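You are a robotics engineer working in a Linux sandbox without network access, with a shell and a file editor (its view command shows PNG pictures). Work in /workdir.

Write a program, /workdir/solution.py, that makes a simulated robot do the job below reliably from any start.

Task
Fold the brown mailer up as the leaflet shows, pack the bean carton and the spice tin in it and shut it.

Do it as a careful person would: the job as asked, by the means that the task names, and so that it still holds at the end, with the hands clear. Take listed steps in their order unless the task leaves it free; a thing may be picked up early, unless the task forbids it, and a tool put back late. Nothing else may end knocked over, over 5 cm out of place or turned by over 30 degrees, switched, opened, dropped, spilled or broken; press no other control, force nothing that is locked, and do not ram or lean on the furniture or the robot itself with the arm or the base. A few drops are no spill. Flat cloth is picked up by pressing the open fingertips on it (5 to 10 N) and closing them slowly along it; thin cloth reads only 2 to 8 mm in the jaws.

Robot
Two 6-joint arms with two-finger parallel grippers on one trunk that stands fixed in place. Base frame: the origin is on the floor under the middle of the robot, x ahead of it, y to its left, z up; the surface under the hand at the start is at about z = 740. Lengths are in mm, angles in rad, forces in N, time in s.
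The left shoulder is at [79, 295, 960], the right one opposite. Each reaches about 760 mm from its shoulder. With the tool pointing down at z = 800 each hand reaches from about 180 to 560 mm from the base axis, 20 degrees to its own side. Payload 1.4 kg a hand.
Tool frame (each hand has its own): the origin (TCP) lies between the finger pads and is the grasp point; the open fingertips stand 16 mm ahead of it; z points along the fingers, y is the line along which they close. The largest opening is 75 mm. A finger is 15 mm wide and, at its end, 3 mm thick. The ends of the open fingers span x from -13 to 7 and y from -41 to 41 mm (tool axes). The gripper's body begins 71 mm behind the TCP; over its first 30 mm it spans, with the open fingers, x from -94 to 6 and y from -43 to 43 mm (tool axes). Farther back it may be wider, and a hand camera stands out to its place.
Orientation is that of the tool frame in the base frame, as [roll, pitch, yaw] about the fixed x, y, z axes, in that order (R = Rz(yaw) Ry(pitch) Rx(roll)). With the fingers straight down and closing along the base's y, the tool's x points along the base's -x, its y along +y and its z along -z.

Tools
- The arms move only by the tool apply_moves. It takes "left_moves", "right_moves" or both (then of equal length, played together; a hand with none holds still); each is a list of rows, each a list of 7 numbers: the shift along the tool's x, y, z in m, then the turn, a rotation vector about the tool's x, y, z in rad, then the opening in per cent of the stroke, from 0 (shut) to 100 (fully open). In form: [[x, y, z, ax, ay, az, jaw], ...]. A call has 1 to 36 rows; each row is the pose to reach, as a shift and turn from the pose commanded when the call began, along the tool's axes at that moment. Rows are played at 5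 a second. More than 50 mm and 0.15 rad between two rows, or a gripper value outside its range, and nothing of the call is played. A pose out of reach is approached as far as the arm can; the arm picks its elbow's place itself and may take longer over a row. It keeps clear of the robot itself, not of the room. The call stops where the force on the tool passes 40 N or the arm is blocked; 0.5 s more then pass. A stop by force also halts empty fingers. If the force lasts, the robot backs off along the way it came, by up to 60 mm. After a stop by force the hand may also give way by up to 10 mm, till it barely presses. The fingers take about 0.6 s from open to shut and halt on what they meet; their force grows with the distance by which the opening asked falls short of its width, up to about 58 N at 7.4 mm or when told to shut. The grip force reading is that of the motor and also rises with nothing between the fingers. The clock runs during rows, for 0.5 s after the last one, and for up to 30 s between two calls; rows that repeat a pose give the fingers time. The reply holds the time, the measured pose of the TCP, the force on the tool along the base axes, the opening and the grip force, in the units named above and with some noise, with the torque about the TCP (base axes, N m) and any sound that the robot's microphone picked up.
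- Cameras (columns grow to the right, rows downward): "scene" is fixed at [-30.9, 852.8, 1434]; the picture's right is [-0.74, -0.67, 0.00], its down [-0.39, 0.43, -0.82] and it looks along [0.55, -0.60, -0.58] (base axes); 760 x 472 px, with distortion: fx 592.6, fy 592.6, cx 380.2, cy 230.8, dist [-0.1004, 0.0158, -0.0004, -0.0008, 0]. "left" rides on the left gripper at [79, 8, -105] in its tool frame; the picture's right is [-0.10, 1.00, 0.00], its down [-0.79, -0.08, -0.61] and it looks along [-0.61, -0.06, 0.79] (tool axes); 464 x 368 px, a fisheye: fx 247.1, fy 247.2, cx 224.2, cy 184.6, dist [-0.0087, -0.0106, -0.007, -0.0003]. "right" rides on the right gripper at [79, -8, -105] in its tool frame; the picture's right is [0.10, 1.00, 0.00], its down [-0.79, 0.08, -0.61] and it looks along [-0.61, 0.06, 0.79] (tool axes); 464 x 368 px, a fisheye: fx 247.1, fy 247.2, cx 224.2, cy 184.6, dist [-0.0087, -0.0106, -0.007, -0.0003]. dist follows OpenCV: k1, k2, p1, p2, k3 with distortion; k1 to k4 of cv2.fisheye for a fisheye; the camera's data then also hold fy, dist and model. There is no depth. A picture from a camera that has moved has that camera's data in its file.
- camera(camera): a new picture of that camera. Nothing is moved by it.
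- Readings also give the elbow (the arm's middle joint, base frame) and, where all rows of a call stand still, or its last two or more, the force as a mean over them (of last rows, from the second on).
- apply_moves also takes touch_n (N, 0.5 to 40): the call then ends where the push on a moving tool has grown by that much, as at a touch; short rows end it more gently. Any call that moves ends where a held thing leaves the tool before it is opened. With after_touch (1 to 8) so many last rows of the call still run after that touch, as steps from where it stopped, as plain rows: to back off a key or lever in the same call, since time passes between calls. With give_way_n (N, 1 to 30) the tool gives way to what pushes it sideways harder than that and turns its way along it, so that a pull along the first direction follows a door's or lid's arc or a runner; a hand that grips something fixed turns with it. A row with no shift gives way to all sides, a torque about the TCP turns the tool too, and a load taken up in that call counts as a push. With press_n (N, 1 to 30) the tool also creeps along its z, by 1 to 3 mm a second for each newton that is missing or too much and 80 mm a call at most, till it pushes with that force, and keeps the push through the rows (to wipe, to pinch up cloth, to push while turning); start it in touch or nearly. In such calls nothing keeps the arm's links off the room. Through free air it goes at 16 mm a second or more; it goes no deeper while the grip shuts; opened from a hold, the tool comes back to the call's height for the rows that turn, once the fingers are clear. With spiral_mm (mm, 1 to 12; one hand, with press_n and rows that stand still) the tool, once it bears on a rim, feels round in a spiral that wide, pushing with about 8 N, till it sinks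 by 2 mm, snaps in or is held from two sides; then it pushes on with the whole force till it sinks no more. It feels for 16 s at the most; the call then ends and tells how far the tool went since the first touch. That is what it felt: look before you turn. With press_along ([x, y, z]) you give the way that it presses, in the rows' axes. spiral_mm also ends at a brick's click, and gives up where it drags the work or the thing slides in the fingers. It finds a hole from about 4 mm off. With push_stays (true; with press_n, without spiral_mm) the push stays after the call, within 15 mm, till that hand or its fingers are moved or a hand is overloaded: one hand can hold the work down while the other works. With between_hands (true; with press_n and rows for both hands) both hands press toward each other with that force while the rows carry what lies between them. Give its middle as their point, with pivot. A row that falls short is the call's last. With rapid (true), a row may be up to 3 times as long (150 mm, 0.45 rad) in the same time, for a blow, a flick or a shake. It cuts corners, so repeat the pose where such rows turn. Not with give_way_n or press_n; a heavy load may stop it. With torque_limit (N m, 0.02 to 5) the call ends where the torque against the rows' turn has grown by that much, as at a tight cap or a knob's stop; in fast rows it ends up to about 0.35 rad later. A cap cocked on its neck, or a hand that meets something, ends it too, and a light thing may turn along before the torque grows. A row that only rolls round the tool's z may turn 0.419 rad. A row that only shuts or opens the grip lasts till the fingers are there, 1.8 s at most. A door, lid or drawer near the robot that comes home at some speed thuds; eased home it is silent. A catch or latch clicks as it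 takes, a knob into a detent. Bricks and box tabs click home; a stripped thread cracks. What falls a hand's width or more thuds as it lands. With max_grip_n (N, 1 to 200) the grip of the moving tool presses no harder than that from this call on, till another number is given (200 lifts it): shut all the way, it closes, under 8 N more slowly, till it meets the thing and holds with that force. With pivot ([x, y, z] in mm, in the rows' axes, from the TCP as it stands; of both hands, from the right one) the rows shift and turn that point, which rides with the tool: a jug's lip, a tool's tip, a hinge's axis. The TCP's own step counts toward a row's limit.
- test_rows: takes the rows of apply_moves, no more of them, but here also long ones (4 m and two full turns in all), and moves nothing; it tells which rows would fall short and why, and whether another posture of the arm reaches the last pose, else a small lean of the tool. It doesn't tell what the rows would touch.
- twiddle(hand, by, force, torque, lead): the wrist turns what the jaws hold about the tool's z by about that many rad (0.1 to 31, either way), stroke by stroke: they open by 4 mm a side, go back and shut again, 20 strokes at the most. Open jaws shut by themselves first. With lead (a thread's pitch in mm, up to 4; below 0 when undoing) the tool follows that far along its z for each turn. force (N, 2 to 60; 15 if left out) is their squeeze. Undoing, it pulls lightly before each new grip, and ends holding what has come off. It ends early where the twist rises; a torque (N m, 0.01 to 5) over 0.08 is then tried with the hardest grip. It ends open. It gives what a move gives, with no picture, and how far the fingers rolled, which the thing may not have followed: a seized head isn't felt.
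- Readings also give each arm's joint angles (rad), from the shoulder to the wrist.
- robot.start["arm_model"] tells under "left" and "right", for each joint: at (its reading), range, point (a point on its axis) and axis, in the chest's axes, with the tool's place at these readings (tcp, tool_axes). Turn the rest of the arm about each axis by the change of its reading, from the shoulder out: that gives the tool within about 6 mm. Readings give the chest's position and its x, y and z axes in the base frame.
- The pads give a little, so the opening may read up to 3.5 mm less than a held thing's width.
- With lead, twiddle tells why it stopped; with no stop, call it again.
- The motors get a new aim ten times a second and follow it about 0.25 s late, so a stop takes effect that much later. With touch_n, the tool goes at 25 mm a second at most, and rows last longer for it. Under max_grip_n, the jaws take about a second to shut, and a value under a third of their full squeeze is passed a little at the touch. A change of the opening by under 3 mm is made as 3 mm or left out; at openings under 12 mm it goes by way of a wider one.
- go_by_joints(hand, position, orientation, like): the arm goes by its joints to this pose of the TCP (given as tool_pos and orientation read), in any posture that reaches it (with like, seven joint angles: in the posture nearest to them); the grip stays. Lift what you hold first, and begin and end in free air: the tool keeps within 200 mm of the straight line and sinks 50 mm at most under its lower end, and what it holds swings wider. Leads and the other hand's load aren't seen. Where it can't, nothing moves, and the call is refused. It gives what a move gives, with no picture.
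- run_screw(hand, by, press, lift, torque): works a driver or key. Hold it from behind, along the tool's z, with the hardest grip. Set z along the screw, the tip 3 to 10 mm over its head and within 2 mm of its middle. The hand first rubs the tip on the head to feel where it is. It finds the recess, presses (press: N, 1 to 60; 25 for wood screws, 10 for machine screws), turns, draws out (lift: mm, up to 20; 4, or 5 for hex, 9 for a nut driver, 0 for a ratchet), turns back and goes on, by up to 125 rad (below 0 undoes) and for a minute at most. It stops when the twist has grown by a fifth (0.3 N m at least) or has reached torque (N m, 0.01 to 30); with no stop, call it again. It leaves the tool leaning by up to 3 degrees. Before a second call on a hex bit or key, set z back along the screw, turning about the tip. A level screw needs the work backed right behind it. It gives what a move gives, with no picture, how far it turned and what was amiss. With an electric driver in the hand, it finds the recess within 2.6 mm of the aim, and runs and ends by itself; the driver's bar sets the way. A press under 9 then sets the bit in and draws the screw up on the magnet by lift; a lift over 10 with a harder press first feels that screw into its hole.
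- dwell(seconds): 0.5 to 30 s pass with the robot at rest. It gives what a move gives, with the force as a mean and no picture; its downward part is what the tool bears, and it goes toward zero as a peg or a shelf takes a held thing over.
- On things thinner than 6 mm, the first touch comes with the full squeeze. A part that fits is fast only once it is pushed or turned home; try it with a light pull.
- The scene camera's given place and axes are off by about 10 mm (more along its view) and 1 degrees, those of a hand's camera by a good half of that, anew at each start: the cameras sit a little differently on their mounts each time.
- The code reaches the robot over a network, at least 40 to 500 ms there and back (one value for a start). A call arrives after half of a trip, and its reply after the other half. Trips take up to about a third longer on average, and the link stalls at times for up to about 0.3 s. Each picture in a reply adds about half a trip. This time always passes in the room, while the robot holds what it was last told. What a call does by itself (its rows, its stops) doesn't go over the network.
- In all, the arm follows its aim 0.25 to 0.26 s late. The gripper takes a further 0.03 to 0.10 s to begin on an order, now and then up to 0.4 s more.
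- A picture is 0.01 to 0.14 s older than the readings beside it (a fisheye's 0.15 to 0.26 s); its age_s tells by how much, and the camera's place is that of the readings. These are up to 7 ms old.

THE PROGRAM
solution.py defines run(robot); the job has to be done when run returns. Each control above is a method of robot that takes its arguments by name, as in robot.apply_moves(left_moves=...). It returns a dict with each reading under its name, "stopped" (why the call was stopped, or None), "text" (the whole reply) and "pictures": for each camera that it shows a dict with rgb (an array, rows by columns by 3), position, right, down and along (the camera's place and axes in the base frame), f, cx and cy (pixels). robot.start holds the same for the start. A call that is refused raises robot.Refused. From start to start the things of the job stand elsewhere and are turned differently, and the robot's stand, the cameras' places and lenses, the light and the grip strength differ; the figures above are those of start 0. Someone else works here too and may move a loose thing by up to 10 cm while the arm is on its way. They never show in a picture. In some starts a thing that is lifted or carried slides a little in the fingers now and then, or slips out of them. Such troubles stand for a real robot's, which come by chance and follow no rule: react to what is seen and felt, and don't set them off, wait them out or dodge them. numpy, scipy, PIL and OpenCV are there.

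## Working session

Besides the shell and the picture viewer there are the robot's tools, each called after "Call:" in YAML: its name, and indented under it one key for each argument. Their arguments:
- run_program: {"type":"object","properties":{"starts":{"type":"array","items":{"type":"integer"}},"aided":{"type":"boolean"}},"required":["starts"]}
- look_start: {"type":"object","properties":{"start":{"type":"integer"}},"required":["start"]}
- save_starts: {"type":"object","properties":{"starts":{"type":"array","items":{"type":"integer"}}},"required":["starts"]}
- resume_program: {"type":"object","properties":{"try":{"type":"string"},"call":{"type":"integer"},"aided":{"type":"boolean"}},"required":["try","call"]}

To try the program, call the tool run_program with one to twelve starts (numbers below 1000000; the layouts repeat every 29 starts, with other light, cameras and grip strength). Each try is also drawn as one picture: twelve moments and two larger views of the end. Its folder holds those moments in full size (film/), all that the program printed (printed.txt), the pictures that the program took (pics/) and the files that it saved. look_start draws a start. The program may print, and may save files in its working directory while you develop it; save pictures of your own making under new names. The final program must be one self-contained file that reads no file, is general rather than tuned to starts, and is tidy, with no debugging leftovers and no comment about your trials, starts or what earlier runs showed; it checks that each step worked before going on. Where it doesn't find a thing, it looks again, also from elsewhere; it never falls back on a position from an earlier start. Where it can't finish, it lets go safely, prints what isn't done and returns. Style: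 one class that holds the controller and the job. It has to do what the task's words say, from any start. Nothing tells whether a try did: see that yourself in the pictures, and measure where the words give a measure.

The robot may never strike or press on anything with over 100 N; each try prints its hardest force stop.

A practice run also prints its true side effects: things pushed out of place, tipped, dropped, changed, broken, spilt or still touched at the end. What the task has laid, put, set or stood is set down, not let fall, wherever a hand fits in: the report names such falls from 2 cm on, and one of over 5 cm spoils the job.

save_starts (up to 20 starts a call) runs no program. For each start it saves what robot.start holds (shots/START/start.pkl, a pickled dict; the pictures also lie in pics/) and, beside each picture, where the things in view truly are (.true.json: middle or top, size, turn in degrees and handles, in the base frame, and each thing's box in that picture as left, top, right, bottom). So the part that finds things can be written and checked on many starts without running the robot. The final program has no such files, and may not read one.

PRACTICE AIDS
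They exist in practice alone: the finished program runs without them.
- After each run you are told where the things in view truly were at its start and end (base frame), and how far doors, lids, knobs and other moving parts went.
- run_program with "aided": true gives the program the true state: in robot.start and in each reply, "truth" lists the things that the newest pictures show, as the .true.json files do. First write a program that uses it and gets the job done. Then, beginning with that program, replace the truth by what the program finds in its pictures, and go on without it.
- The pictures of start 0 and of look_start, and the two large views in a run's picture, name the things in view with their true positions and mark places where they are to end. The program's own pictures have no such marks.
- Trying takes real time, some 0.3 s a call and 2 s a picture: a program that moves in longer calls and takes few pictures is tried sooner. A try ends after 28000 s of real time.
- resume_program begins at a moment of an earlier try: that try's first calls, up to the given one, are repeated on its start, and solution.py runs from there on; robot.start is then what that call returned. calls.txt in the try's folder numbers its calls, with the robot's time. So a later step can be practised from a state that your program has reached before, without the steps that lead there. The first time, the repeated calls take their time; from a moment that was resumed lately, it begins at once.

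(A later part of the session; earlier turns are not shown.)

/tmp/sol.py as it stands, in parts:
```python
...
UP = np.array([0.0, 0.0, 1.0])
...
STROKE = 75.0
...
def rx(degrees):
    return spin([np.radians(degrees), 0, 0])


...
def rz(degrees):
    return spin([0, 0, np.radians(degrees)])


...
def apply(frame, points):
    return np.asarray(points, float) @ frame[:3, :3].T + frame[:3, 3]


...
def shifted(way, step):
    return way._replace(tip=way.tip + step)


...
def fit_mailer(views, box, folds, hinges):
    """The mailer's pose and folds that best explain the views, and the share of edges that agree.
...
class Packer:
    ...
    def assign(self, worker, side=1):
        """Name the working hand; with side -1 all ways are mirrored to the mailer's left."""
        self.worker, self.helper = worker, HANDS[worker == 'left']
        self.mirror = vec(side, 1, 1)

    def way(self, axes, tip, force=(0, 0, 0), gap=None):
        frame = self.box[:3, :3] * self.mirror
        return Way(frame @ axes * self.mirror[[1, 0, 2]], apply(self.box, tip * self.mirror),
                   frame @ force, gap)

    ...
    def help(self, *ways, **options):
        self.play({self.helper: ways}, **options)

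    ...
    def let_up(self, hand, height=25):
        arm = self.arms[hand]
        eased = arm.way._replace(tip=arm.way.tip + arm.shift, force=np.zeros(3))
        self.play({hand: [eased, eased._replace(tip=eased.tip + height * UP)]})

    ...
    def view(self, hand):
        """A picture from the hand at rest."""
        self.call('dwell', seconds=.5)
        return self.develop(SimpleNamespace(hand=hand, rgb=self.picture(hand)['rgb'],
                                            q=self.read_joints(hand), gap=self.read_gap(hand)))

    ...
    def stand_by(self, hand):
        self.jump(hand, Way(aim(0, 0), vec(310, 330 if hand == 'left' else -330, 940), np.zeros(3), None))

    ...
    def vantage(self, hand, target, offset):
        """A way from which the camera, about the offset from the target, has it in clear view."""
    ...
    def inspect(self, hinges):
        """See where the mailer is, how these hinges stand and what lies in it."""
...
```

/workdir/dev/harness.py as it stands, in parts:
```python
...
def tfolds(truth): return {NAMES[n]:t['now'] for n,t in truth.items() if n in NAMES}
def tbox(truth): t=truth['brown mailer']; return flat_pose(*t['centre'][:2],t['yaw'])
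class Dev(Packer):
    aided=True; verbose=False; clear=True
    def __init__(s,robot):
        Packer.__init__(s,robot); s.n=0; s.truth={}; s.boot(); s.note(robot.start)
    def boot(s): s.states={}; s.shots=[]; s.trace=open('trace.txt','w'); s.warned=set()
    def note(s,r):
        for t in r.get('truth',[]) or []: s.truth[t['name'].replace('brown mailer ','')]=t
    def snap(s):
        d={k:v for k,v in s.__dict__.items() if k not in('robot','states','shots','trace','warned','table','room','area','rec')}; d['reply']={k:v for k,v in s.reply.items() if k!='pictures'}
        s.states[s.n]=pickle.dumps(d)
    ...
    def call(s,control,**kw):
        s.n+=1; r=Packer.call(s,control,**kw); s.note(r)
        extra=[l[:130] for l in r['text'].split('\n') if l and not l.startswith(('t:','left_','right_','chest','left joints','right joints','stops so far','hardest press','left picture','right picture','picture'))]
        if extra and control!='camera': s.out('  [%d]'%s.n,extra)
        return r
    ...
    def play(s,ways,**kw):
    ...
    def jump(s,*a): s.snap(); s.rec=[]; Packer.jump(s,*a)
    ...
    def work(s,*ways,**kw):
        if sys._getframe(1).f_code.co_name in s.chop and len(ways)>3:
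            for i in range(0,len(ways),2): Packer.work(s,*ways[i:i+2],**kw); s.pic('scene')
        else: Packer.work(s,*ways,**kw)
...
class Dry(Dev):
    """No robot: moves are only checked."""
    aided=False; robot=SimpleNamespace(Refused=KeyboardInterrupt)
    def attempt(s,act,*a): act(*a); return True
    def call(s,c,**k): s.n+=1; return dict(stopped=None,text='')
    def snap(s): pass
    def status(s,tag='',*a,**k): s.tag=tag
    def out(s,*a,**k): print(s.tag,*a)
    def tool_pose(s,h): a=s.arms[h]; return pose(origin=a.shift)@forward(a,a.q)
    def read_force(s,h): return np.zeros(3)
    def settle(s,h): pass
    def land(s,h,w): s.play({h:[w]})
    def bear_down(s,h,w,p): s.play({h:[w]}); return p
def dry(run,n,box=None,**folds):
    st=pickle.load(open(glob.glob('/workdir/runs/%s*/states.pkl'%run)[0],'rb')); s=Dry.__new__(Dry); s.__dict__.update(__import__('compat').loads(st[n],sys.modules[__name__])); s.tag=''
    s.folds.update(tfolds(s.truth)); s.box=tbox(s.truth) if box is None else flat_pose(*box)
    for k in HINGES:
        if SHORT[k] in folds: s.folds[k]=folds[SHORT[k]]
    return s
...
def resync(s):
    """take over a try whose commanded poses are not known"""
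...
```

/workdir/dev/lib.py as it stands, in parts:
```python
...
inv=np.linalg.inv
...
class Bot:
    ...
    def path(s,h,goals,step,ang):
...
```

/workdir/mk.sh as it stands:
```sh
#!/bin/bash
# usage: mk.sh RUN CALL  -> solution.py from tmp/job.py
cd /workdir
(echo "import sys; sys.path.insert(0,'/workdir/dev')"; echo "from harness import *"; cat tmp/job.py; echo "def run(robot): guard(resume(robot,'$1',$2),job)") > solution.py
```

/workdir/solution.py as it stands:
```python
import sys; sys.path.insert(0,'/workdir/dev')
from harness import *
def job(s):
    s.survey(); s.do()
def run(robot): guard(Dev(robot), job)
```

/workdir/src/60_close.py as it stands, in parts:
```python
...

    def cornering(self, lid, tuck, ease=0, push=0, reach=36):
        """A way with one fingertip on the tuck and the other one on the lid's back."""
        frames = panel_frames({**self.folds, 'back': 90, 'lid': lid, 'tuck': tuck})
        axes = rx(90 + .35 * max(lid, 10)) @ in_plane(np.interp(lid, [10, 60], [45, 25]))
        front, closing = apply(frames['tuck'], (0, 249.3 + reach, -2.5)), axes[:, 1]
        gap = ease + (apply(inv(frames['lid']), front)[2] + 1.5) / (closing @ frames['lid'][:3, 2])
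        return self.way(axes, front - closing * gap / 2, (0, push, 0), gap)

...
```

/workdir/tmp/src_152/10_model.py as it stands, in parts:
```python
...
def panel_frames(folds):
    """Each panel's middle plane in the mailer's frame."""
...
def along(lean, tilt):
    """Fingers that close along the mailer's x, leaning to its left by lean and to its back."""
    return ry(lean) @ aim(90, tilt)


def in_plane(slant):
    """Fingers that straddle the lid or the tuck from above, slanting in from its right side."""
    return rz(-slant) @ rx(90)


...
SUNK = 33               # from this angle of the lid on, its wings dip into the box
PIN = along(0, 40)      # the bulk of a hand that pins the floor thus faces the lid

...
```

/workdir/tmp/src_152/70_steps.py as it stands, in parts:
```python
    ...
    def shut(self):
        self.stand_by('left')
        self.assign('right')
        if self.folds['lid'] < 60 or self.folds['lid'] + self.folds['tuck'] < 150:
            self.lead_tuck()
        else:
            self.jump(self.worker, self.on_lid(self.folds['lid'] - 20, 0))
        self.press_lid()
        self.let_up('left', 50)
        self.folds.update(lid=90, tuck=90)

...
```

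```bash
cd /workdir && python3 - <<'E'
p='src/60_close.py'; s=open(p).read()
s=s[:s.index('    def cornering(')]+'''    def cornering(self, lid, tuck, ease=14):
        """A way with one fingertip on the tuck, and the other one the ease off the lid's back."""
        frames = panel_frames({**self.folds, 'back': 90, 'lid': lid, 'tuck': tuck})
        axes = rx(90 + .35 * max(lid, 10)) @ in_plane(42)
        front = apply(frames['tuck'], (20, np.interp(lid, [61, 73], [296, 276]), -2.5))
        gap = (apply(inv(frames['lid']), front)[2] + 1.5) / (axes[:, 1] @ frames['lid'][:3, 2])
        gap = min(STROKE, gap + ease)
        return self.way(axes, front - axes[:, 1] * gap / 2, gap=gap)

    def on_lid(self, lid, push=2):
        """A way with the helping hand's shut fingertips on the lid, near its front edge."""
        frame = panel_frames({**self.folds, 'back': 90, 'lid': lid})['lid']
        return self.way(rx(90) @ in_plane(-50) @ rz(180), apply(frame, (-35, 226, -3)), push * frame[:3, 2], 0)

    def touch_lid(self, lid):
        self.jump(self.helper, self.on_lid(lid - 18, 0))
        self.help(self.on_lid(lid - 9, 0), self.on_lid(lid, 0), step=8, hold=1)

    def lead_tuck(self):
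        """Bend the tuck in with one hand, and lower the lid with the other till the tuck is in the box."""
        lid, tuck = self.folds['lid'], self.folds['tuck']
        sunk = lid > SUNK
        ajar = min(52, lid - 3) if sunk else 40
        if sunk:
            self.touch_lid(lid - 2)
        first = self.cornering(lid, tuck, 25)
        self.jump(self.worker, shifted(first, 25 * UP))
        self.work(first, step=15)
        for angles, ease in zip(np.linspace((lid, tuck), (ajar, TUCKED), 5)[1:], (19, 12, 4, 0)):
            self.work(self.cornering(*angles, 25 if sunk else ease), step=8, hold=1)
        if not sunk:
            self.folds.update(lid=ajar, tuck=TUCKED)
            self.touch_lid(ajar + 2)
        for angle in np.arange(73, ajar + 2, -5)[::-1]:
            self.play({self.helper: [self.on_lid(angle)], self.worker: [self.cornering(angle, TUCKED)]},
                      step=5, hold=1)
        clear = self.cornering(73, 90)
        self.work(clear, shifted(clear, -70 * clear.axes[:, 2]), step=12)

    def press_lid(self):
        """Press the lid home, unless the tuck meets something, and hold it till its crease has set."""
        for angle, push in ((77, 2), (82, 2), (86, 3), (90, 4)):
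            self.help(self.on_lid(angle, push), step=6, hold=1)
            if self.read_force(self.helper)[2] > 20:
                break
        else:
            self.call('dwell', seconds=20)
            self.help(self.on_lid(92, 5), self.on_lid(92, 7), step=3, hold=3)
            self.help(self.on_lid(85, 0), step=4, hold=2)
        self.help(self.on_lid(55, 0), hold=5)
'''
open(p,'w').write(s)
p='src/70_steps.py'; s=open(p).read()
s=s.replace('''            self.jump(self.worker, self.on_lid(self.folds['lid'] - 20, 0))
        self.press_lid()
        self.let_up('left', 50)
''','''            self.touch_lid(self.folds['lid'] - 3)
        self.press_lid()
''')
open(p,'w').write(s)
p='src/10_model.py'; s=open(p).read()
s=s.replace('''PIN = along(0, 40) ''','''TUCKED = 120            # bent less, the tuck misses the box; bent much more, it no longer holds the lid
PIN = along(0, 40) ''')
open(p,'w').write(s)
E
./build.sh
cat > tmp/t3.py <<'E'
import sys; sys.path.insert(0,'/workdir/dev')
import os; os.chdir('/tmp')
from harness import *
for kw in ({},dict(lid=55,tuck=66)):
    s=dry('153_start133',938,**kw); s.shut(); print('--')
s=dry('153_start133',938); s.assign('right')
for lid,t,e in ((4,68,25),(13,81,19),(22,94,12),(31,107,4),(40,120,0),(43,120,14),(58,120,14),(63,120,14),(73,120,14),(73,90,14),(55,66,25)):
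    w=s.cornering(lid,t,e); f=apply(inv(s.box),w.tip+w.axes[:,1]*w.gap/2); r=apply(inv(s.box),w.tip-w.axes[:,1]*w.gap/2)
    F=panel_frames({**s.folds,'back':90,'lid':lid,'tuck':t})
    print(lid,t,f,r,round(w.gap),'rear in lid',apply(inv(F['lid']),r),'tip',apply(F['tuck'],(0,310.5,-1.5)))
E
python3 tmp/t3.py; sed -n '943,947p' runs/152_start133/calls.txt; grep -n camera runs/152_start142/calls.txt | tail -24 | head -4 | tr '\n' ' '; grep -n camera runs/152_start133/calls.txt | tail -20 | head -4 | tr '\n' ' '
```

```text
unused top []
unused def __init__
undefined set()
attrs set, never read set()
long [1770] lines 2049
943 1585.2 s apply_moves
944 1586.3 s dwell
945 1586.3 s camera
946 1589.9 s apply_moves
947 1592.1 s apply_moves
1019:1019 1971.5 s camera 1023:1023 1977.2 s camera 1028:1028 1988.6 s camera 1032:1032 1994.3 s camera 975:975 1655.7 s camera 979:979 1660.0 s camera 984:984 1670.0 s camera 988:988 1674.6 s camera Traceback (most recent call last):
  File "/workdir/tmp/t3.py", line 5, in <module>
    s=dry('153_start133',938,**kw); s.shut(); print('--')
                                    ~~~~~~^^
  File "sol.py", line 1967, in shut
    self.stand_by('left')
    ~~~~~~~~~~~~~^^^^^^^^
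  File "sol.py", line 1108, in stand_by
    self.jump(hand, Way(aim(0, 0), vec(310, 330 if hand == 'left' else -330, 940), np.zeros(3), None))
    ~~~~~~~~~^^^^^^^^^^^^^^^^^^^^^^^^^^^^^^^^^^^^^^^^^^^^^^^^^^^^^^^^^^^^^^^^^^^^^^^^^^^^^^^^^^^^^^^^^
  File "/workdir/dev/harness.py", line 80, in jump
    def jump(s,*a): s.snap(); s.rec=[]; Packer.jump(s,*a)
                                        ~~~~~~~~~~~^^^^^^
  File "sol.py", line 974, in jump
    path = [way_at(arm, q)._replace(gap=gap) for q in self.find_path(hand, way, load)]
                                                      ~~~~~~~~~~~~~~^^^^^^^^^^^^^^^^^
  File "sol.py", line 950, in find_path
    cramps = [max(0, 22 - clearance(q)) ** 2 for q in steps]
                          ~~~~~~~~~^^^
  File "sol.py", line 926, in at
    lookup(self.room, cells(middles[6:]), 99) + np.maximum(z - TABLE - 300, 30)]
           ^^^^^^^^^
AttributeError: 'Dry' object has no attribute 'room'. Did you mean: 'robot'?
```

```bash
cd /workdir && sed -i "s/s.tag=''$/s.tag=''; s.table,s.room=st['maps']; s.rec=[]/; s/aided=True; verbose=False; clear=True/aided=True; verbose=False; clear=False/; s/    aided=False; robot=SimpleNamespace/    aided=False; clear=True; robot=SimpleNamespace/" dev/harness.py && python3 - <<'E'
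p='src/60_close.py'; s=open(p).read()
s=s.replace('''        return self.way(rx(90) @ in_plane(-50) @ rz(180), apply(frame, (-35, 226, -3)), push * frame[:3, 2], 0)
''','''        axes = rx(90) @ in_plane(-50) @ rz(180)
        return self.way(axes, apply(frame, (-35, 226, -3)), push * frame[:3, 2], 0)
''')
open(p,'w').write(s)
E
python3 tmp/t3.py
```

```text
lead_tuck:1788      ! r body-tuck 3@[ 20 -7 144.]
lead_tuck:1793      ! r body-lid 3@[ 20 -12 98.]
lead_tuck:1793      ! r body-lid 1@[ 20 -13 96.] r body-tuck 1@[ 20 -13 96.]
lead_tuck:1793      ! r body-lid -0@[ 20 -17 92.] r body-tuck -0@[ 20 -17 92.]
press_lid:1801      ! l body-lid 1@[-35 -31 97.] l body-wingL 3@[-35 -32 94.]
press_lid:1801      ! l body-lid -1@[-35 -33 86.] l body-tuck 2@[-35 -32 90.] l body-wingL -1@[-35 -33 86.]
press_lid:1801      ! l body-tuck 1@[-35 -34 82.]
press_lid:1801      ! l body-tuck -1@[-35 -35 72.]
press_lid:1806      ! l mot-lid 2@[-35 -35 69.]
--
press_lid:1801      ! l body-lid 0@[-35 -35 72.] l body-wingL 4@[-35 -35 72.]
press_lid:1806      ! l body-tuck 3@[-35 -35 69.] l body-wingL 2@[-35 -35 69.]
press_lid:1807      ! l body-lid 1@[-35 -35 73.]
--
4 68 [ 20.  10. 206.] [ 20.  78. 210.] 69 rear in lid [ 20. 269. -26.] tip [  0.  -4. 209.]
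13 81 [ 20. -12. 185.] [ 20.  55. 191.] 67 rear in lid [ 20. 249. -20.] tip [  0. -26. 183.]
22 94 [ 20. -26. 162.] [ 20.  35. 170.] 62 rear in lid [ 20. 233. -13.] tip [  0. -39. 155.]
31 107 [ 20. -33. 139.] [ 20.  20. 149.] 54 rear in lid [ 20. 219.  -5.] tip [  0. -42. 128.]
40 120 [ 20. -34. 118.] [ 20.  13. 130.] 48 rear in lid [ 20. 207.  -2.] tip [  0. -38. 104.]
43 120 [ 20. -36. 113.] [ 20.  25. 129.] 63 rear in lid [ 20. 199. -14.] tip [  0. -39.  99.]
58 120 [ 20. -44.  86.] [ 20.  20. 110.] 69 rear in lid [ 20. 186. -13.] tip [  0. -43.  72.]
63 120 [ 20. -45.  80.] [ 20.  17. 106.] 67 rear in lid [ 20. 186. -12.] tip [  0. -43.  63.]
73 120 [ 20. -49.  78.] [ 20.  -2. 100.] 52 rear in lid [ 20. 200. -11.] tip [  0. -40.  44.]
73 90 [ 20. -63.  80.] [ 20. -13. 104.] 56 rear in lid [ 20. 211. -11.] tip [  0. -72.  46.]
55 66 [ 20. -78. 116.] [ 20.  -7. 141.] 75 rear in lid [ 20. 227. -19.] tip [  0. -90. 108.]
```

```bash
cd /workdir && cat > tmp/job.py <<'E'
def job(s):
    resync(s)
    s.inspect(['lid','tuck',('wing',1),('wing',-1)])
    s.do(most=2)
E
./mk.sh 153_start133 938; cat > tl.sh <<'E'
#!/bin/bash
# tl.sh DIR : closing trace
awk '/== 18/{p=1} p' $1/trace.txt | grep -e lead_tuck -e touch_lid -e press_lid -e 'seen off' -e '== ' -e SNAG | cut -c1-140 | sed -E 's/lead_tuck:[0-9]+/T/; s/press_lid:[0-9]+/P/; s/touch_lid:[0-9]+/L/; s/^\[[0-9]+\] //'
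E
```

```text
(no output)
```

Call:
resume_program:
  try: "152_start133"
  call: 945
  aided: true

```text
start 133: the program ran to its end; ended at 1803 s after 104 calls; force stops 0; side effects: none; picture: runs/154_start133/film.png
truly, at the start (base frame, mm): brown mailer middle [471.0, -203.0, 741.0], turned -112.0 degrees; bean carton middle [567.0, 212.0, 751.0], turned -148.0 degrees; brown mailer inside top [475.0, -204.0, 743.0], turned -112.0 degrees; spice tin middle [514.0, -451.0, 749.0], turned 66.0 degrees; brown mailer right inner wall middle [392.0, -399.0, 741.0], turned to 0.0 degrees (shut 90.0, open 0.0); brown mailer right wall top middle [406.0, -365.0, 741.0], turned to 0.0 degrees (shut 90.0, open 0.0); brown mailer right front ear middle [336.0, -285.0, 741.0], turned to -0.0 degrees (shut 90.0, open 0.0); brown mailer right outer wall middle [420.0, -330.0, 741.0], turned to 0.0 degrees (shut 90.0, open 0.0); brown mailer right back ear middle [511.0, -356.0, 741.0], turned to 0.0 degrees (shut 90.0, open 0.0)
truly, at the end (base frame, mm): brown mailer middle [462.0, 3.0, 741.0], turned -75.0 degrees; spice tin middle [470.0, -53.0, 752.0], turned 14.0 degrees; brown mailer tuck flap middle [396.0, -15.0, 867.0], turned to 51.1 degrees (shut 90.0, open 0.0); brown mailer right lid wing middle [482.0, -88.0, 822.0], turned to 88.4 degrees (shut 90.0, open 0.0); brown mailer right wall top middle [488.0, -94.0, 810.0], turned to 89.9 degrees (shut 90.0, open 0.0); brown mailer lid middle [472.0, 6.0, 843.0], turned to 55.2 degrees (shut 90.0, open 0.0); brown mailer left wall top middle [436.0, 100.0, 810.0], turned to 88.1 degrees (shut 90.0, open 0.0); brown mailer left lid wing middle [434.0, 91.0, 822.0], turned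 to 89.1 degrees (shut 90.0, open 0.0); brown mailer right outer wall middle [489.0, -97.0, 776.0], turned to 89.6 degrees (shut 90.0, open 0.0); brown mailer front wall middle [403.0, -13.0, 775.0], turned to 90.8 degrees (shut 90.0, open 0.0); brown mailer left outer wall middle [435.0, 103.0, 776.0], turned to 89.6 degrees (shut 90.0, open 0.0); brown mailer back wall middle [521.0, 19.0, 776.0], turned to 91.1 degrees (shut 90.0, open 0.0)
truly, parts that move: brown mailer right inner wall turns from 90 (shut) to 0 (open) degrees: 0 at the start, 0 to 99.6 on the way, 89.5 at the end; brown mailer right wall top turns from 90 (shut) to 0 (open) degrees: 0 at the start, 0 to 99.7 on the way, 89.9 at the end; brown mailer right front ear turns from 90 (shut) to 0 (open) degrees: -0 at the start, -61.7 to 151 on the way, 89.6 at the end; brown mailer right outer wall turns from 90 (shut) to 0 (open) degrees: 0 at the start, -0.1 to 90.4 on the way, 89.6 at the end; brown mailer right back ear turns from 90 (shut) to 0 (open) degrees: 0 at the start, -21.7 to 162.4 on the way, 89.6 at the end; brown mailer front wall turns from 90 (shut) to 0 (open) degrees: 0 at the start, 0 to 156.3 on the way, 90.8 at the end; brown mailer back wall turns from 90 (shut) to 0 (open) degrees: -0 at the start, -0 to 146.5 on the way, 91.1 at the end; brown mailer right lid wing turns from 90 (shut) to 0 (open) degrees: 0 at the start, 0 to 163.8 on the way, 88.4 at the end
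[1042] end | 462 3 741 -75 innerR=90 topR=90 fearR=90 outerR=90 bearR=90 front=91 back=91 wingR=88 fearL=90 outerL=90 lid=55 bearL=90 innerL=91 topL=88 wingL=89 tuck=51
18:959 18:1002
```

```bash
cd /workdir; grep -e 'seen off' -e track runs/154_start133/trace.txt | head -2; ./tl.sh runs/154_start133
```

```text
[959] track | 
   seen off (-1 0 0.6) wingR 90/88 lid 4/3 wingL 88/85 tuck 61/65 ton tin
== 18 shut the lid [959]
T r(19 43 237.6) F(1 -5 -1) g66.1/0 | 
T r(20 41 212.5) F(-2 3 2) g66.1/0 | 
T r(21 18 190.7) F(-1 4 2) g66.1/0 | lid=12 tuck=72
T r(21 0 167.7) F(-1 4 1) g63.0/0 | lid=21 tuck=83
T r(19 -10 146.1) F(0 2 2) g53.2/0 | lid=28 tuck=96
T r(20 -13 125.4) F(2 -1 2) g47.6/1 | lid=37 tuck=109
L l(-34 23 157.2) F(-0 0 2) | 
L l(-33 6 145.4) F(1 4 1) | 
T l(-35 -3 140.9) F(1 5 2) r(22 -16 115.5) F(-1 -3 2) g63.7/2 | 432 -2 741 -86 lid=43 wingL=88 tuck=103
T l(-36 -9 135.2) F(-1 4 1) r(22 -19 108.4) F(0 0 1) g63.7/1 | 432 -2 741 -85 lid=48
T l(-36 -13 129.7) F(1 5 2) r(22 -20 101.4) F(-1 -1 -1) g66.8/0 | 433 -2 741 -85 lid=53 tuck=101
T l(-36 -17 123.4) F(1 3 0) r(22 -21 93.0) F(-0 -1 1) g70.0/1 | 434 -2 741 -84 lid=57 tuck=99
T l(-35 -22 116.5) F(0 3 1) r(23 -24 87.2) F(-2 1 -2) g67.2/1 | 435 -2 741 -84 lid=62 tuck=96
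T l(-37 -27 107.2) F(-1 1 3) r(23 -27 84.9) F(-1 2 -1) g60.5/1 | 439 -2 741 -82 lid=68 tuck=87
T l(-38 -31 97.5) F(-1 -0 2) r(21 -29 85.0) F(-1 1 -1) g52.1/0 | 442 -1 741 -81 lid=75 tuck=74
T r(66 -61 139.0) F(-2 2 0) g56.0/0 | tuck=64
P l(-37 -34 90.8) F(-0 1 3) | lid=79
P l(-36 -36 82.8) F(-0 0 3) | lid=83
P l(-36 -33 78.5) F(-1 1 6) | lid=85 tuck=56
P l(-32 -28 75.8) F(0 -0 8) | front=91 tuck=52
P l(-30 -29 74.0) F(0 0 11) | tuck=48
P l(-33 -36 83.9) F(1 2 -1) | lid=83 tuck=51
P l(-37 -17 128.3) F(1 0 -1) | lid=58
   seen off (-2 -0 0.6) wingR 94/88 lid 57/55 wingL 88/89 tuck 51/51 ton tin
== 18 shut the lid [1002]
L l(-37 4 144.9) F(-0 -2 1) | 
L l(-35 -15 126.9) F(1 2 -1) | 
T r(22 -53 160.7) F(-1 2 0) g70.0/0 | 
T r(21 -55 133.9) F(0 -1 1) g70.0/0 | 
T r(21 -44 125.7) F(0 -3 1) g74.9/0 | tuck=54
T r(21 -36 115.0) F(2 -4 1) g74.9/0 | tuck=70
T r(19 -24 110.0) F(1 -4 1) g74.9/0 | lid=65
T r(19 -12 107.2) F(-0 -4 -0) g74.9/0 | 454 1 741 -77 lid=66
T l(-39 -24 118.4) F(-1 0 1) r(21 -16 97.4) F(-0 1 -1) g68.2/0 | 456 2 741 -77 lid=71
T l(-39 -28 111.3) F(-0 -1 2) r(21 -19 91.5) F(-1 1 0) g68.2/1 | 457 2 741 -77 
T l(-39 -31 104.9) F(-0 0 2) r(21 -21 88.7) F(-1 2 -1) g60.2/0 | 461 3 741 -75 lid=73 tuck=67
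T l(-40 -34 96.2) F(1 0 2) r(22 -27 86.8) F(0 2 -2) g52.5/0 | 462 3 741 -75 lid=78 tuck=64
T r(67 -61 137.0) F(-1 1 -1) g55.6/0 | 
P l(-40 -35 90.3) F(-0 -0 2) | lid=80
P l(-38 -36 81.6) F(-0 -0 3) | lid=85
P l(-35 -33 78.2) F(-1 0 5) | tuck=57
P l(-31 -29 75.7) F(-1 0 8) | lid=86 tuck=52
P l(-31 -28 73.4) F(1 1 11) | tuck=47
P l(-35 -35 84.3) F(1 1 -1) | lid=84 tuck=51
P l(-37 -16 128.6) F(1 1 -1) | lid=60
   seen off (-2 -1 0.0) wingR 91/88 lid 57/55 wingL 97/89 tuck 50/51 ton tin
```

```bash
cd /workdir && cat src/25_track.py
```

```text
RIMS = shape_of(BLANK, step=9)
CORNER = vec(260, 150)
LABELS = np.max([painted((480, 520), [outline + CORNER]) * number
                 for number, outline in enumerate(BLANK, 1)], 0)     # the blank's panels, by the mm
LOOPS = np.concatenate([np.c_[np.roll(part, 1), np.roll(part, -1)]   # each rim point's neighbours
                        for part in split(RIMS, np.arange(len(RIMS.points)))])
ROLLS = ((0, 0, 0), (45, 10, 0), (50, 40, 65), (90, 90, 90))       # how a side wall may come to rest


def clues(view):
    """The view's brown pixels, counted for, its other pixels, counted against, and its edges."""
    brown = np.nan_to_num(2 * likeness(view, 'brown') - 1)
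    down, right = np.gradient(view.tones[2])
    slopes = cv2.GaussianBlur(np.dstack([right ** 2, 2 * right * down, down ** 2]), (0, 0), 1)
    return SimpleNamespace(lens=view.lens, inward=inv(view.camera), brown=np.float32(brown),
                           shown=np.pad(~view.hidden & (view.tones[2] > 2.8), 1),
                           slopes=np.pad(slopes, ((1, 1), (1, 1), (0, 0))))


def in_sight(points, frames):
    """Which of the points no panel hides from the camera, all given in the camera's frame."""
    rays = points @ frames[:, :3, :3]
    eyes = inv(frames)[:, None, :3, 3]
    shares = -eyes[..., 2] / (rays[..., 2] + 1e-9)
    hits = np.clip(eyes[..., :2] + shares[..., None] * rays[..., :2] + CORNER + .5, 0, (519, 479)).astype(int)
    struck = LABELS[hits[..., 1], hits[..., 0]] == np.arange(1, len(frames) + 1)[:, None]
    return ~(struck & (shares > 0) & (shares < .992)).any(0)


def support(clue, frames):
    """How well the mailer, with its panels in these frames, explains a view; in pixels."""
    frames = clue.inward @ frames
    points = placed(RIMS, frames)
    pixels = project(clue.lens, points)
    mask = painted(clue.brown.shape, split(RIMS, pixels))
    area = cv2.mean(clue.brown, mask)[0] * cv2.countNonZero(mask)
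    column, row = np.clip(pixels + 1.5, 0, vec(*clue.shown.shape[::-1]) - 1).astype(int).T
    u, v = (pixels[LOOPS[:, 0]] - pixels[LOOPS[:, 1]]).T / 2
    length = np.hypot(u, v) + 1e-9
    crosswise, lengthwise = (np.sqrt(np.abs((clue.slopes[row, column] * np.c_[a * a, a * b, b * b]).sum(1)))
                             for a, b in ((v, -u), (u, v)))
    edges = (ramp((crosswise - lengthwise) / length, 0, .05) - .3) * length
    return area + 4 * edges[clue.shown[row, column] & in_sight(points, frames)].sum()


def climb(score, state, moves, sizes):
    """The state after steps of these sizes along the moves, for as long as the score rises."""
    best = score(state)
    for size, move, way in product(sizes, moves, (1, -1)):
        while (value := score(state + way * size * move)) > best:
            best, state = value, state + way * size * move
    return state


def confined(folds):
    """The folds as the walls allow them: a lid that is nearly shut has its flaps against them."""
    if folds['lid'] < 70:
        return folds
    lid = min(folds['lid'], 91)
    return {**folds, 'lid': lid, 'tuck': 179.5 - lid, ('wing', 1): 89, ('wing', -1): 89}


def fit_mailer(views, box, folds, hinges):
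    """The mailer's pose and folds that best explain the views, and the share of edges that agree.

    It may lie a hand's width from the box given; of its folds, only the hinges named may differ.
    """
    def unpack(state):
        return nudged(box, *state[:3] * (1, 1, .3)), confined({**folds, **dict(zip(hinges, state[3:]))})

    def framed(state):
        place, angles = unpack(state)
        return place @ np.array(list(panel_frames(angles).values()))

    def score(state):
        frames = framed(state)
        doubt = 3 * np.minimum(np.abs(state - expected)[3:], 40).sum()
        return sum(support(clue, frames) for clue in evidence) - doubt

    def bent(angles):
        return np.r_[state[:3], [angles.get(name, old) for name, old in zip(hinges, state[3:])]]

    def arrange(change):
        frames = framed(state + change)
        return [(clue.lens, clue.inward @ frames) for clue in evidence]

    evidence, expected = list(map(clues, views)), vec(0, 0, 0, *map(folds.get, hinges))
    shifts, bends = np.split(np.eye(len(expected)), [3])
    grid = product((-70, 0, 70), (-70, 0, 70), range(-140, 141, 70))
    state = max((expected + shift @ shifts for shift in grid), key=score)
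    state = climb(score, state, shifts, (24, 12, 6))
    for side in SIDES:
        state = max([state] + [bent(dict(zip(side_wall(side), angles))) for angles in ROLLS], key=score)
    moves = [*shifts, *bends] + [bends[hinges.index(PANELS[name][0])] - bend
                                 for name, bend in zip(hinges, bends) if PANELS[name][0] in hinges]
    for sizes in ((6, 3), (3, 1.5)):
        for name in hinges:
            state = max([state] + [bent({name: angle}) for angle in range(-30, 125, 5)], key=score)
        state = climb(score, state, moves, sizes)
    change, agreed = fit_edges([(likeness(view, 'brown'), MAILER) for view in views], arrange,
                               np.full(len(state), 5.0), (8, 5, 3, 3))
    return *unpack(state + change), agreed


def shown_inside(mark, view, box):
    """How much of a mark's colour the view shows in the open box, as a share of the mark's area."""
    opening, outline = (project(view.lens, apply(inv(view.camera) @ box, points)) for points in (
        sampled(PANELS['floor'][3] * .9) + 66 * UP, solid(mark.outlines[0]) + 22 * UP))
    coloured = likeness(view, mark.colour)[painted(view.hidden.shape, [opening]) > 0] > .6
    return coloured.sum() / cv2.contourArea(np.float32(outline))
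```

```bash
cd /workdir && python3 - <<'E'
p='src/60_close.py'; s=open(p).read()
a=s.index('    def cornering('); b=s.index('    def on_lid(')
s=s[:a]+'''    def cornering(self, lid, tuck, ease=0):
        """A way with one fingertip on the tuck, and the other one the ease off the lid's back."""
        frames = panel_frames({**self.folds, 'back': 90, 'lid': lid, 'tuck': tuck})
        axes = rx(90 + max(0, lid - 38)) @ in_plane(42)
        front = apply(frames['tuck'], (20, 294, -2.5))
        gap = (apply(inv(frames['lid']), front)[2] + 1.5) / (axes[:, 1] @ frames['lid'][:3, 2])
        gap = min(STROKE, gap + ease)
        return self.way(axes, front - axes[:, 1] * gap / 2, gap=gap)

'''+s[b:]
open(p,'w').write(s)
E
cat > tmp/job.py <<'E'
def job(s):
    resync(s)
    s.inspect(['lid','tuck',('wing',1),('wing',-1)])
    s.stand_by('left'); s.assign('right')
    lid,tuck=s.folds['lid'],s.folds['tuck']
    first = s.cornering(lid, tuck, 25)
    s.jump(s.worker, shifted(first, 25 * UP))
    s.work(first, step=15)
    for angles, ease in zip(np.linspace((lid, tuck), (40, 120), 5)[1:], (19, 12, 4, -3)):
        s.work(s.cornering(*angles, ease), step=8, hold=1)
    s.folds.update(lid=40,tuck=115)
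    target=apply(s.box,(-30,-25,125))
    for off in ((-20,300,130),(-70,280,150),(30,300,100),(-100,250,220),(-30,250,230)):
        s.jump('left',s.vantage('left',target,vec(*off)))
        s.play({'left': [shifted(s.arms['left'].way, s.arms['left'].shift)]}, hold=1)
        v=s.view('left')
        import time; t0=time.process_time()
        b,f,ag=fit_mailer([v],s.box,s.folds,['lid','tuck'])
        t=tfolds(s.truth); tb=s.toff@tbox(s.truth)
        print(off,'cam',apply(inv(s.box),v.camera[:3,3]),'lid %.0f/%.0f tuck %.0f/%.0f'%(f['lid'],t['lid'],f['tuck'],t['tuck']),'off',(b-tb)[:2,3],'%.2f %.1fs'%(ag,time.process_time()-t0))
E
./mk.sh 153_start133 938
```

```text
(no output)
```

Call:
resume_program:
  try: "152_start133"
  call: 945
  aided: true

```text
start 133: the program ran to its end; ended at 1659 s after 48 calls; force stops 0; side effects: sampler lid is still touched; sampler flap is still touched; picture: runs/155_start133/film.png
truly, at the start (base frame, mm): brown mailer middle [471.0, -203.0, 741.0], turned -112.0 degrees; bean carton middle [567.0, 212.0, 751.0], turned -148.0 degrees; brown mailer inside top [475.0, -204.0, 743.0], turned -112.0 degrees; spice tin middle [514.0, -451.0, 749.0], turned 66.0 degrees; brown mailer right inner wall middle [392.0, -399.0, 741.0], turned to 0.0 degrees (shut 90.0, open 0.0); brown mailer right wall top middle [406.0, -365.0, 741.0], turned to 0.0 degrees (shut 90.0, open 0.0); brown mailer right front ear middle [336.0, -285.0, 741.0], turned to -0.0 degrees (shut 90.0, open 0.0); brown mailer right outer wall middle [420.0, -330.0, 741.0], turned to 0.0 degrees (shut 90.0, open 0.0); brown mailer right back ear middle [511.0, -356.0, 741.0], turned to 0.0 degrees (shut 90.0, open 0.0)
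truly, at the end (base frame, mm): brown mailer middle [431.0, -2.0, 741.0], turned -87.0 degrees; bean carton middle [442.0, 29.0, 754.0], turned 92.0 degrees; spice tin middle [431.0, -58.0, 752.0], turned 3.0 degrees; brown mailer tuck flap middle [401.0, -4.0, 878.0], turned to 109.8 degrees (shut 90.0, open 0.0); brown mailer lid middle [454.0, -1.0, 857.0], turned to 36.5 degrees (shut 90.0, open 0.0); brown mailer right lid wing middle [439.0, -95.0, 842.0], turned to 88.0 degrees (shut 90.0, open 0.0); brown mailer right wall top middle [436.0, -102.0, 810.0], turned to 89.9 degrees (shut 90.0, open 0.0); brown mailer front wall middle [369.0, -5.0, 775.0], turned to 89.5 degrees (shut 90.0, open 0.0); brown mailer left lid wing middle [429.0, 91.0, 842.0], turned to 87.9 degrees (shut 90.0, open 0.0); brown mailer right inner wall middle [436.0, -98.0, 776.0], turned to 89.5 degrees (shut 90.0, open 0.0); brown mailer back wall middle [491.0, 1.0, 776.0], turned to 91.1 degrees (shut 90.0, open 0.0); brown mailer right outer wall middle [436.0, -105.0, 776.0], turned to 89.6 degrees (shut 90.0, open 0.0); brown mailer left wall top middle [425.0, 98.0, 810.0], turned to 88.2 degrees (shut 90.0, open 0.0); brown mailer left outer wall middle [425.0, 101.0, 776.0], turned to 89.6 degrees (shut 90.0, open 0.0); leaflet middle [807.0, 199.0, 873.0], turned -87.0 degrees
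truly, parts that move: brown mailer right inner wall turns from 90 (shut) to 0 (open) degrees: 0 at the start, 0 to 89.5 on the way, 89.5 at the end; brown mailer right wall top turns from 90 (shut) to 0 (open) degrees: 0 at the start, 0 to 89.9 on the way, 89.9 at the end; brown mailer right front ear turns from 90 (shut) to 0 (open) degrees: -0 at the start, -0 to 89.5 on the way, 89.5 at the end; brown mailer right outer wall turns from 90 (shut) to 0 (open) degrees: 0 at the start, 0 to 89.6 on the way, 89.6 at the end; brown mailer right back ear turns from 90 (shut) to 0 (open) degrees: 0 at the start, 0 to 0 on the way, 0 at the end; brown mailer tuck flap turns from 90 (shut) to 0 (open) degrees: 64.7 at the start, 64.7 to 110.8 on the way, 109.8 at the end; brown mailer right lid wing turns from 90 (shut) to 0 (open) degrees: 88 at the start, 88 to 88 on the way, 88 at the end; brown mailer lid turns from 90 (shut) to 0 (open) degrees: 2.8 at the start, 2.8 to 38.7 on the way, 36.5 at the end
(-20, 300, 130) cam [-330.  -25.  251.] lid 36/36 tuck 112/111 off [-6.  3.] 0.57 0.6s
(-70, 280, 150) cam [-316.  -78.  271.] lid 37/36 tuck 109/110 off [-5.  6.] 0.59 0.6s
(30, 300, 100) cam [-328.   23.  220.] lid 36/36 tuck 112/110 off [-7. -3.] 0.72 0.7s
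(-100, 250, 220) cam [-286. -110.  341.] lid 38/36 tuck 110/110 off [-4.  0.] 0.52 0.6s
(-30, 250, 230) cam [-282.  -40.  349.] lid 37/36 tuck 111/110 off [-5.  4.] 0.55 0.6s
[986] end | 431 -2 741 -87 innerR=90 topR=90 fearR=90 outerR=90 bearR=90 front=90 back=91 wingR=88 fearL=90 outerL=90 lid=36 bearL=90 innerL=91 topL=88 wingL=88 tuck=110
0:57 0:137 0:172 1:207 1:245 2:286 3:331 4:374 5:414 6:439 7:474 8:509 9:562 10:626 11:662 13:724 14:769 15:818 16:844 17:913 18:938
```

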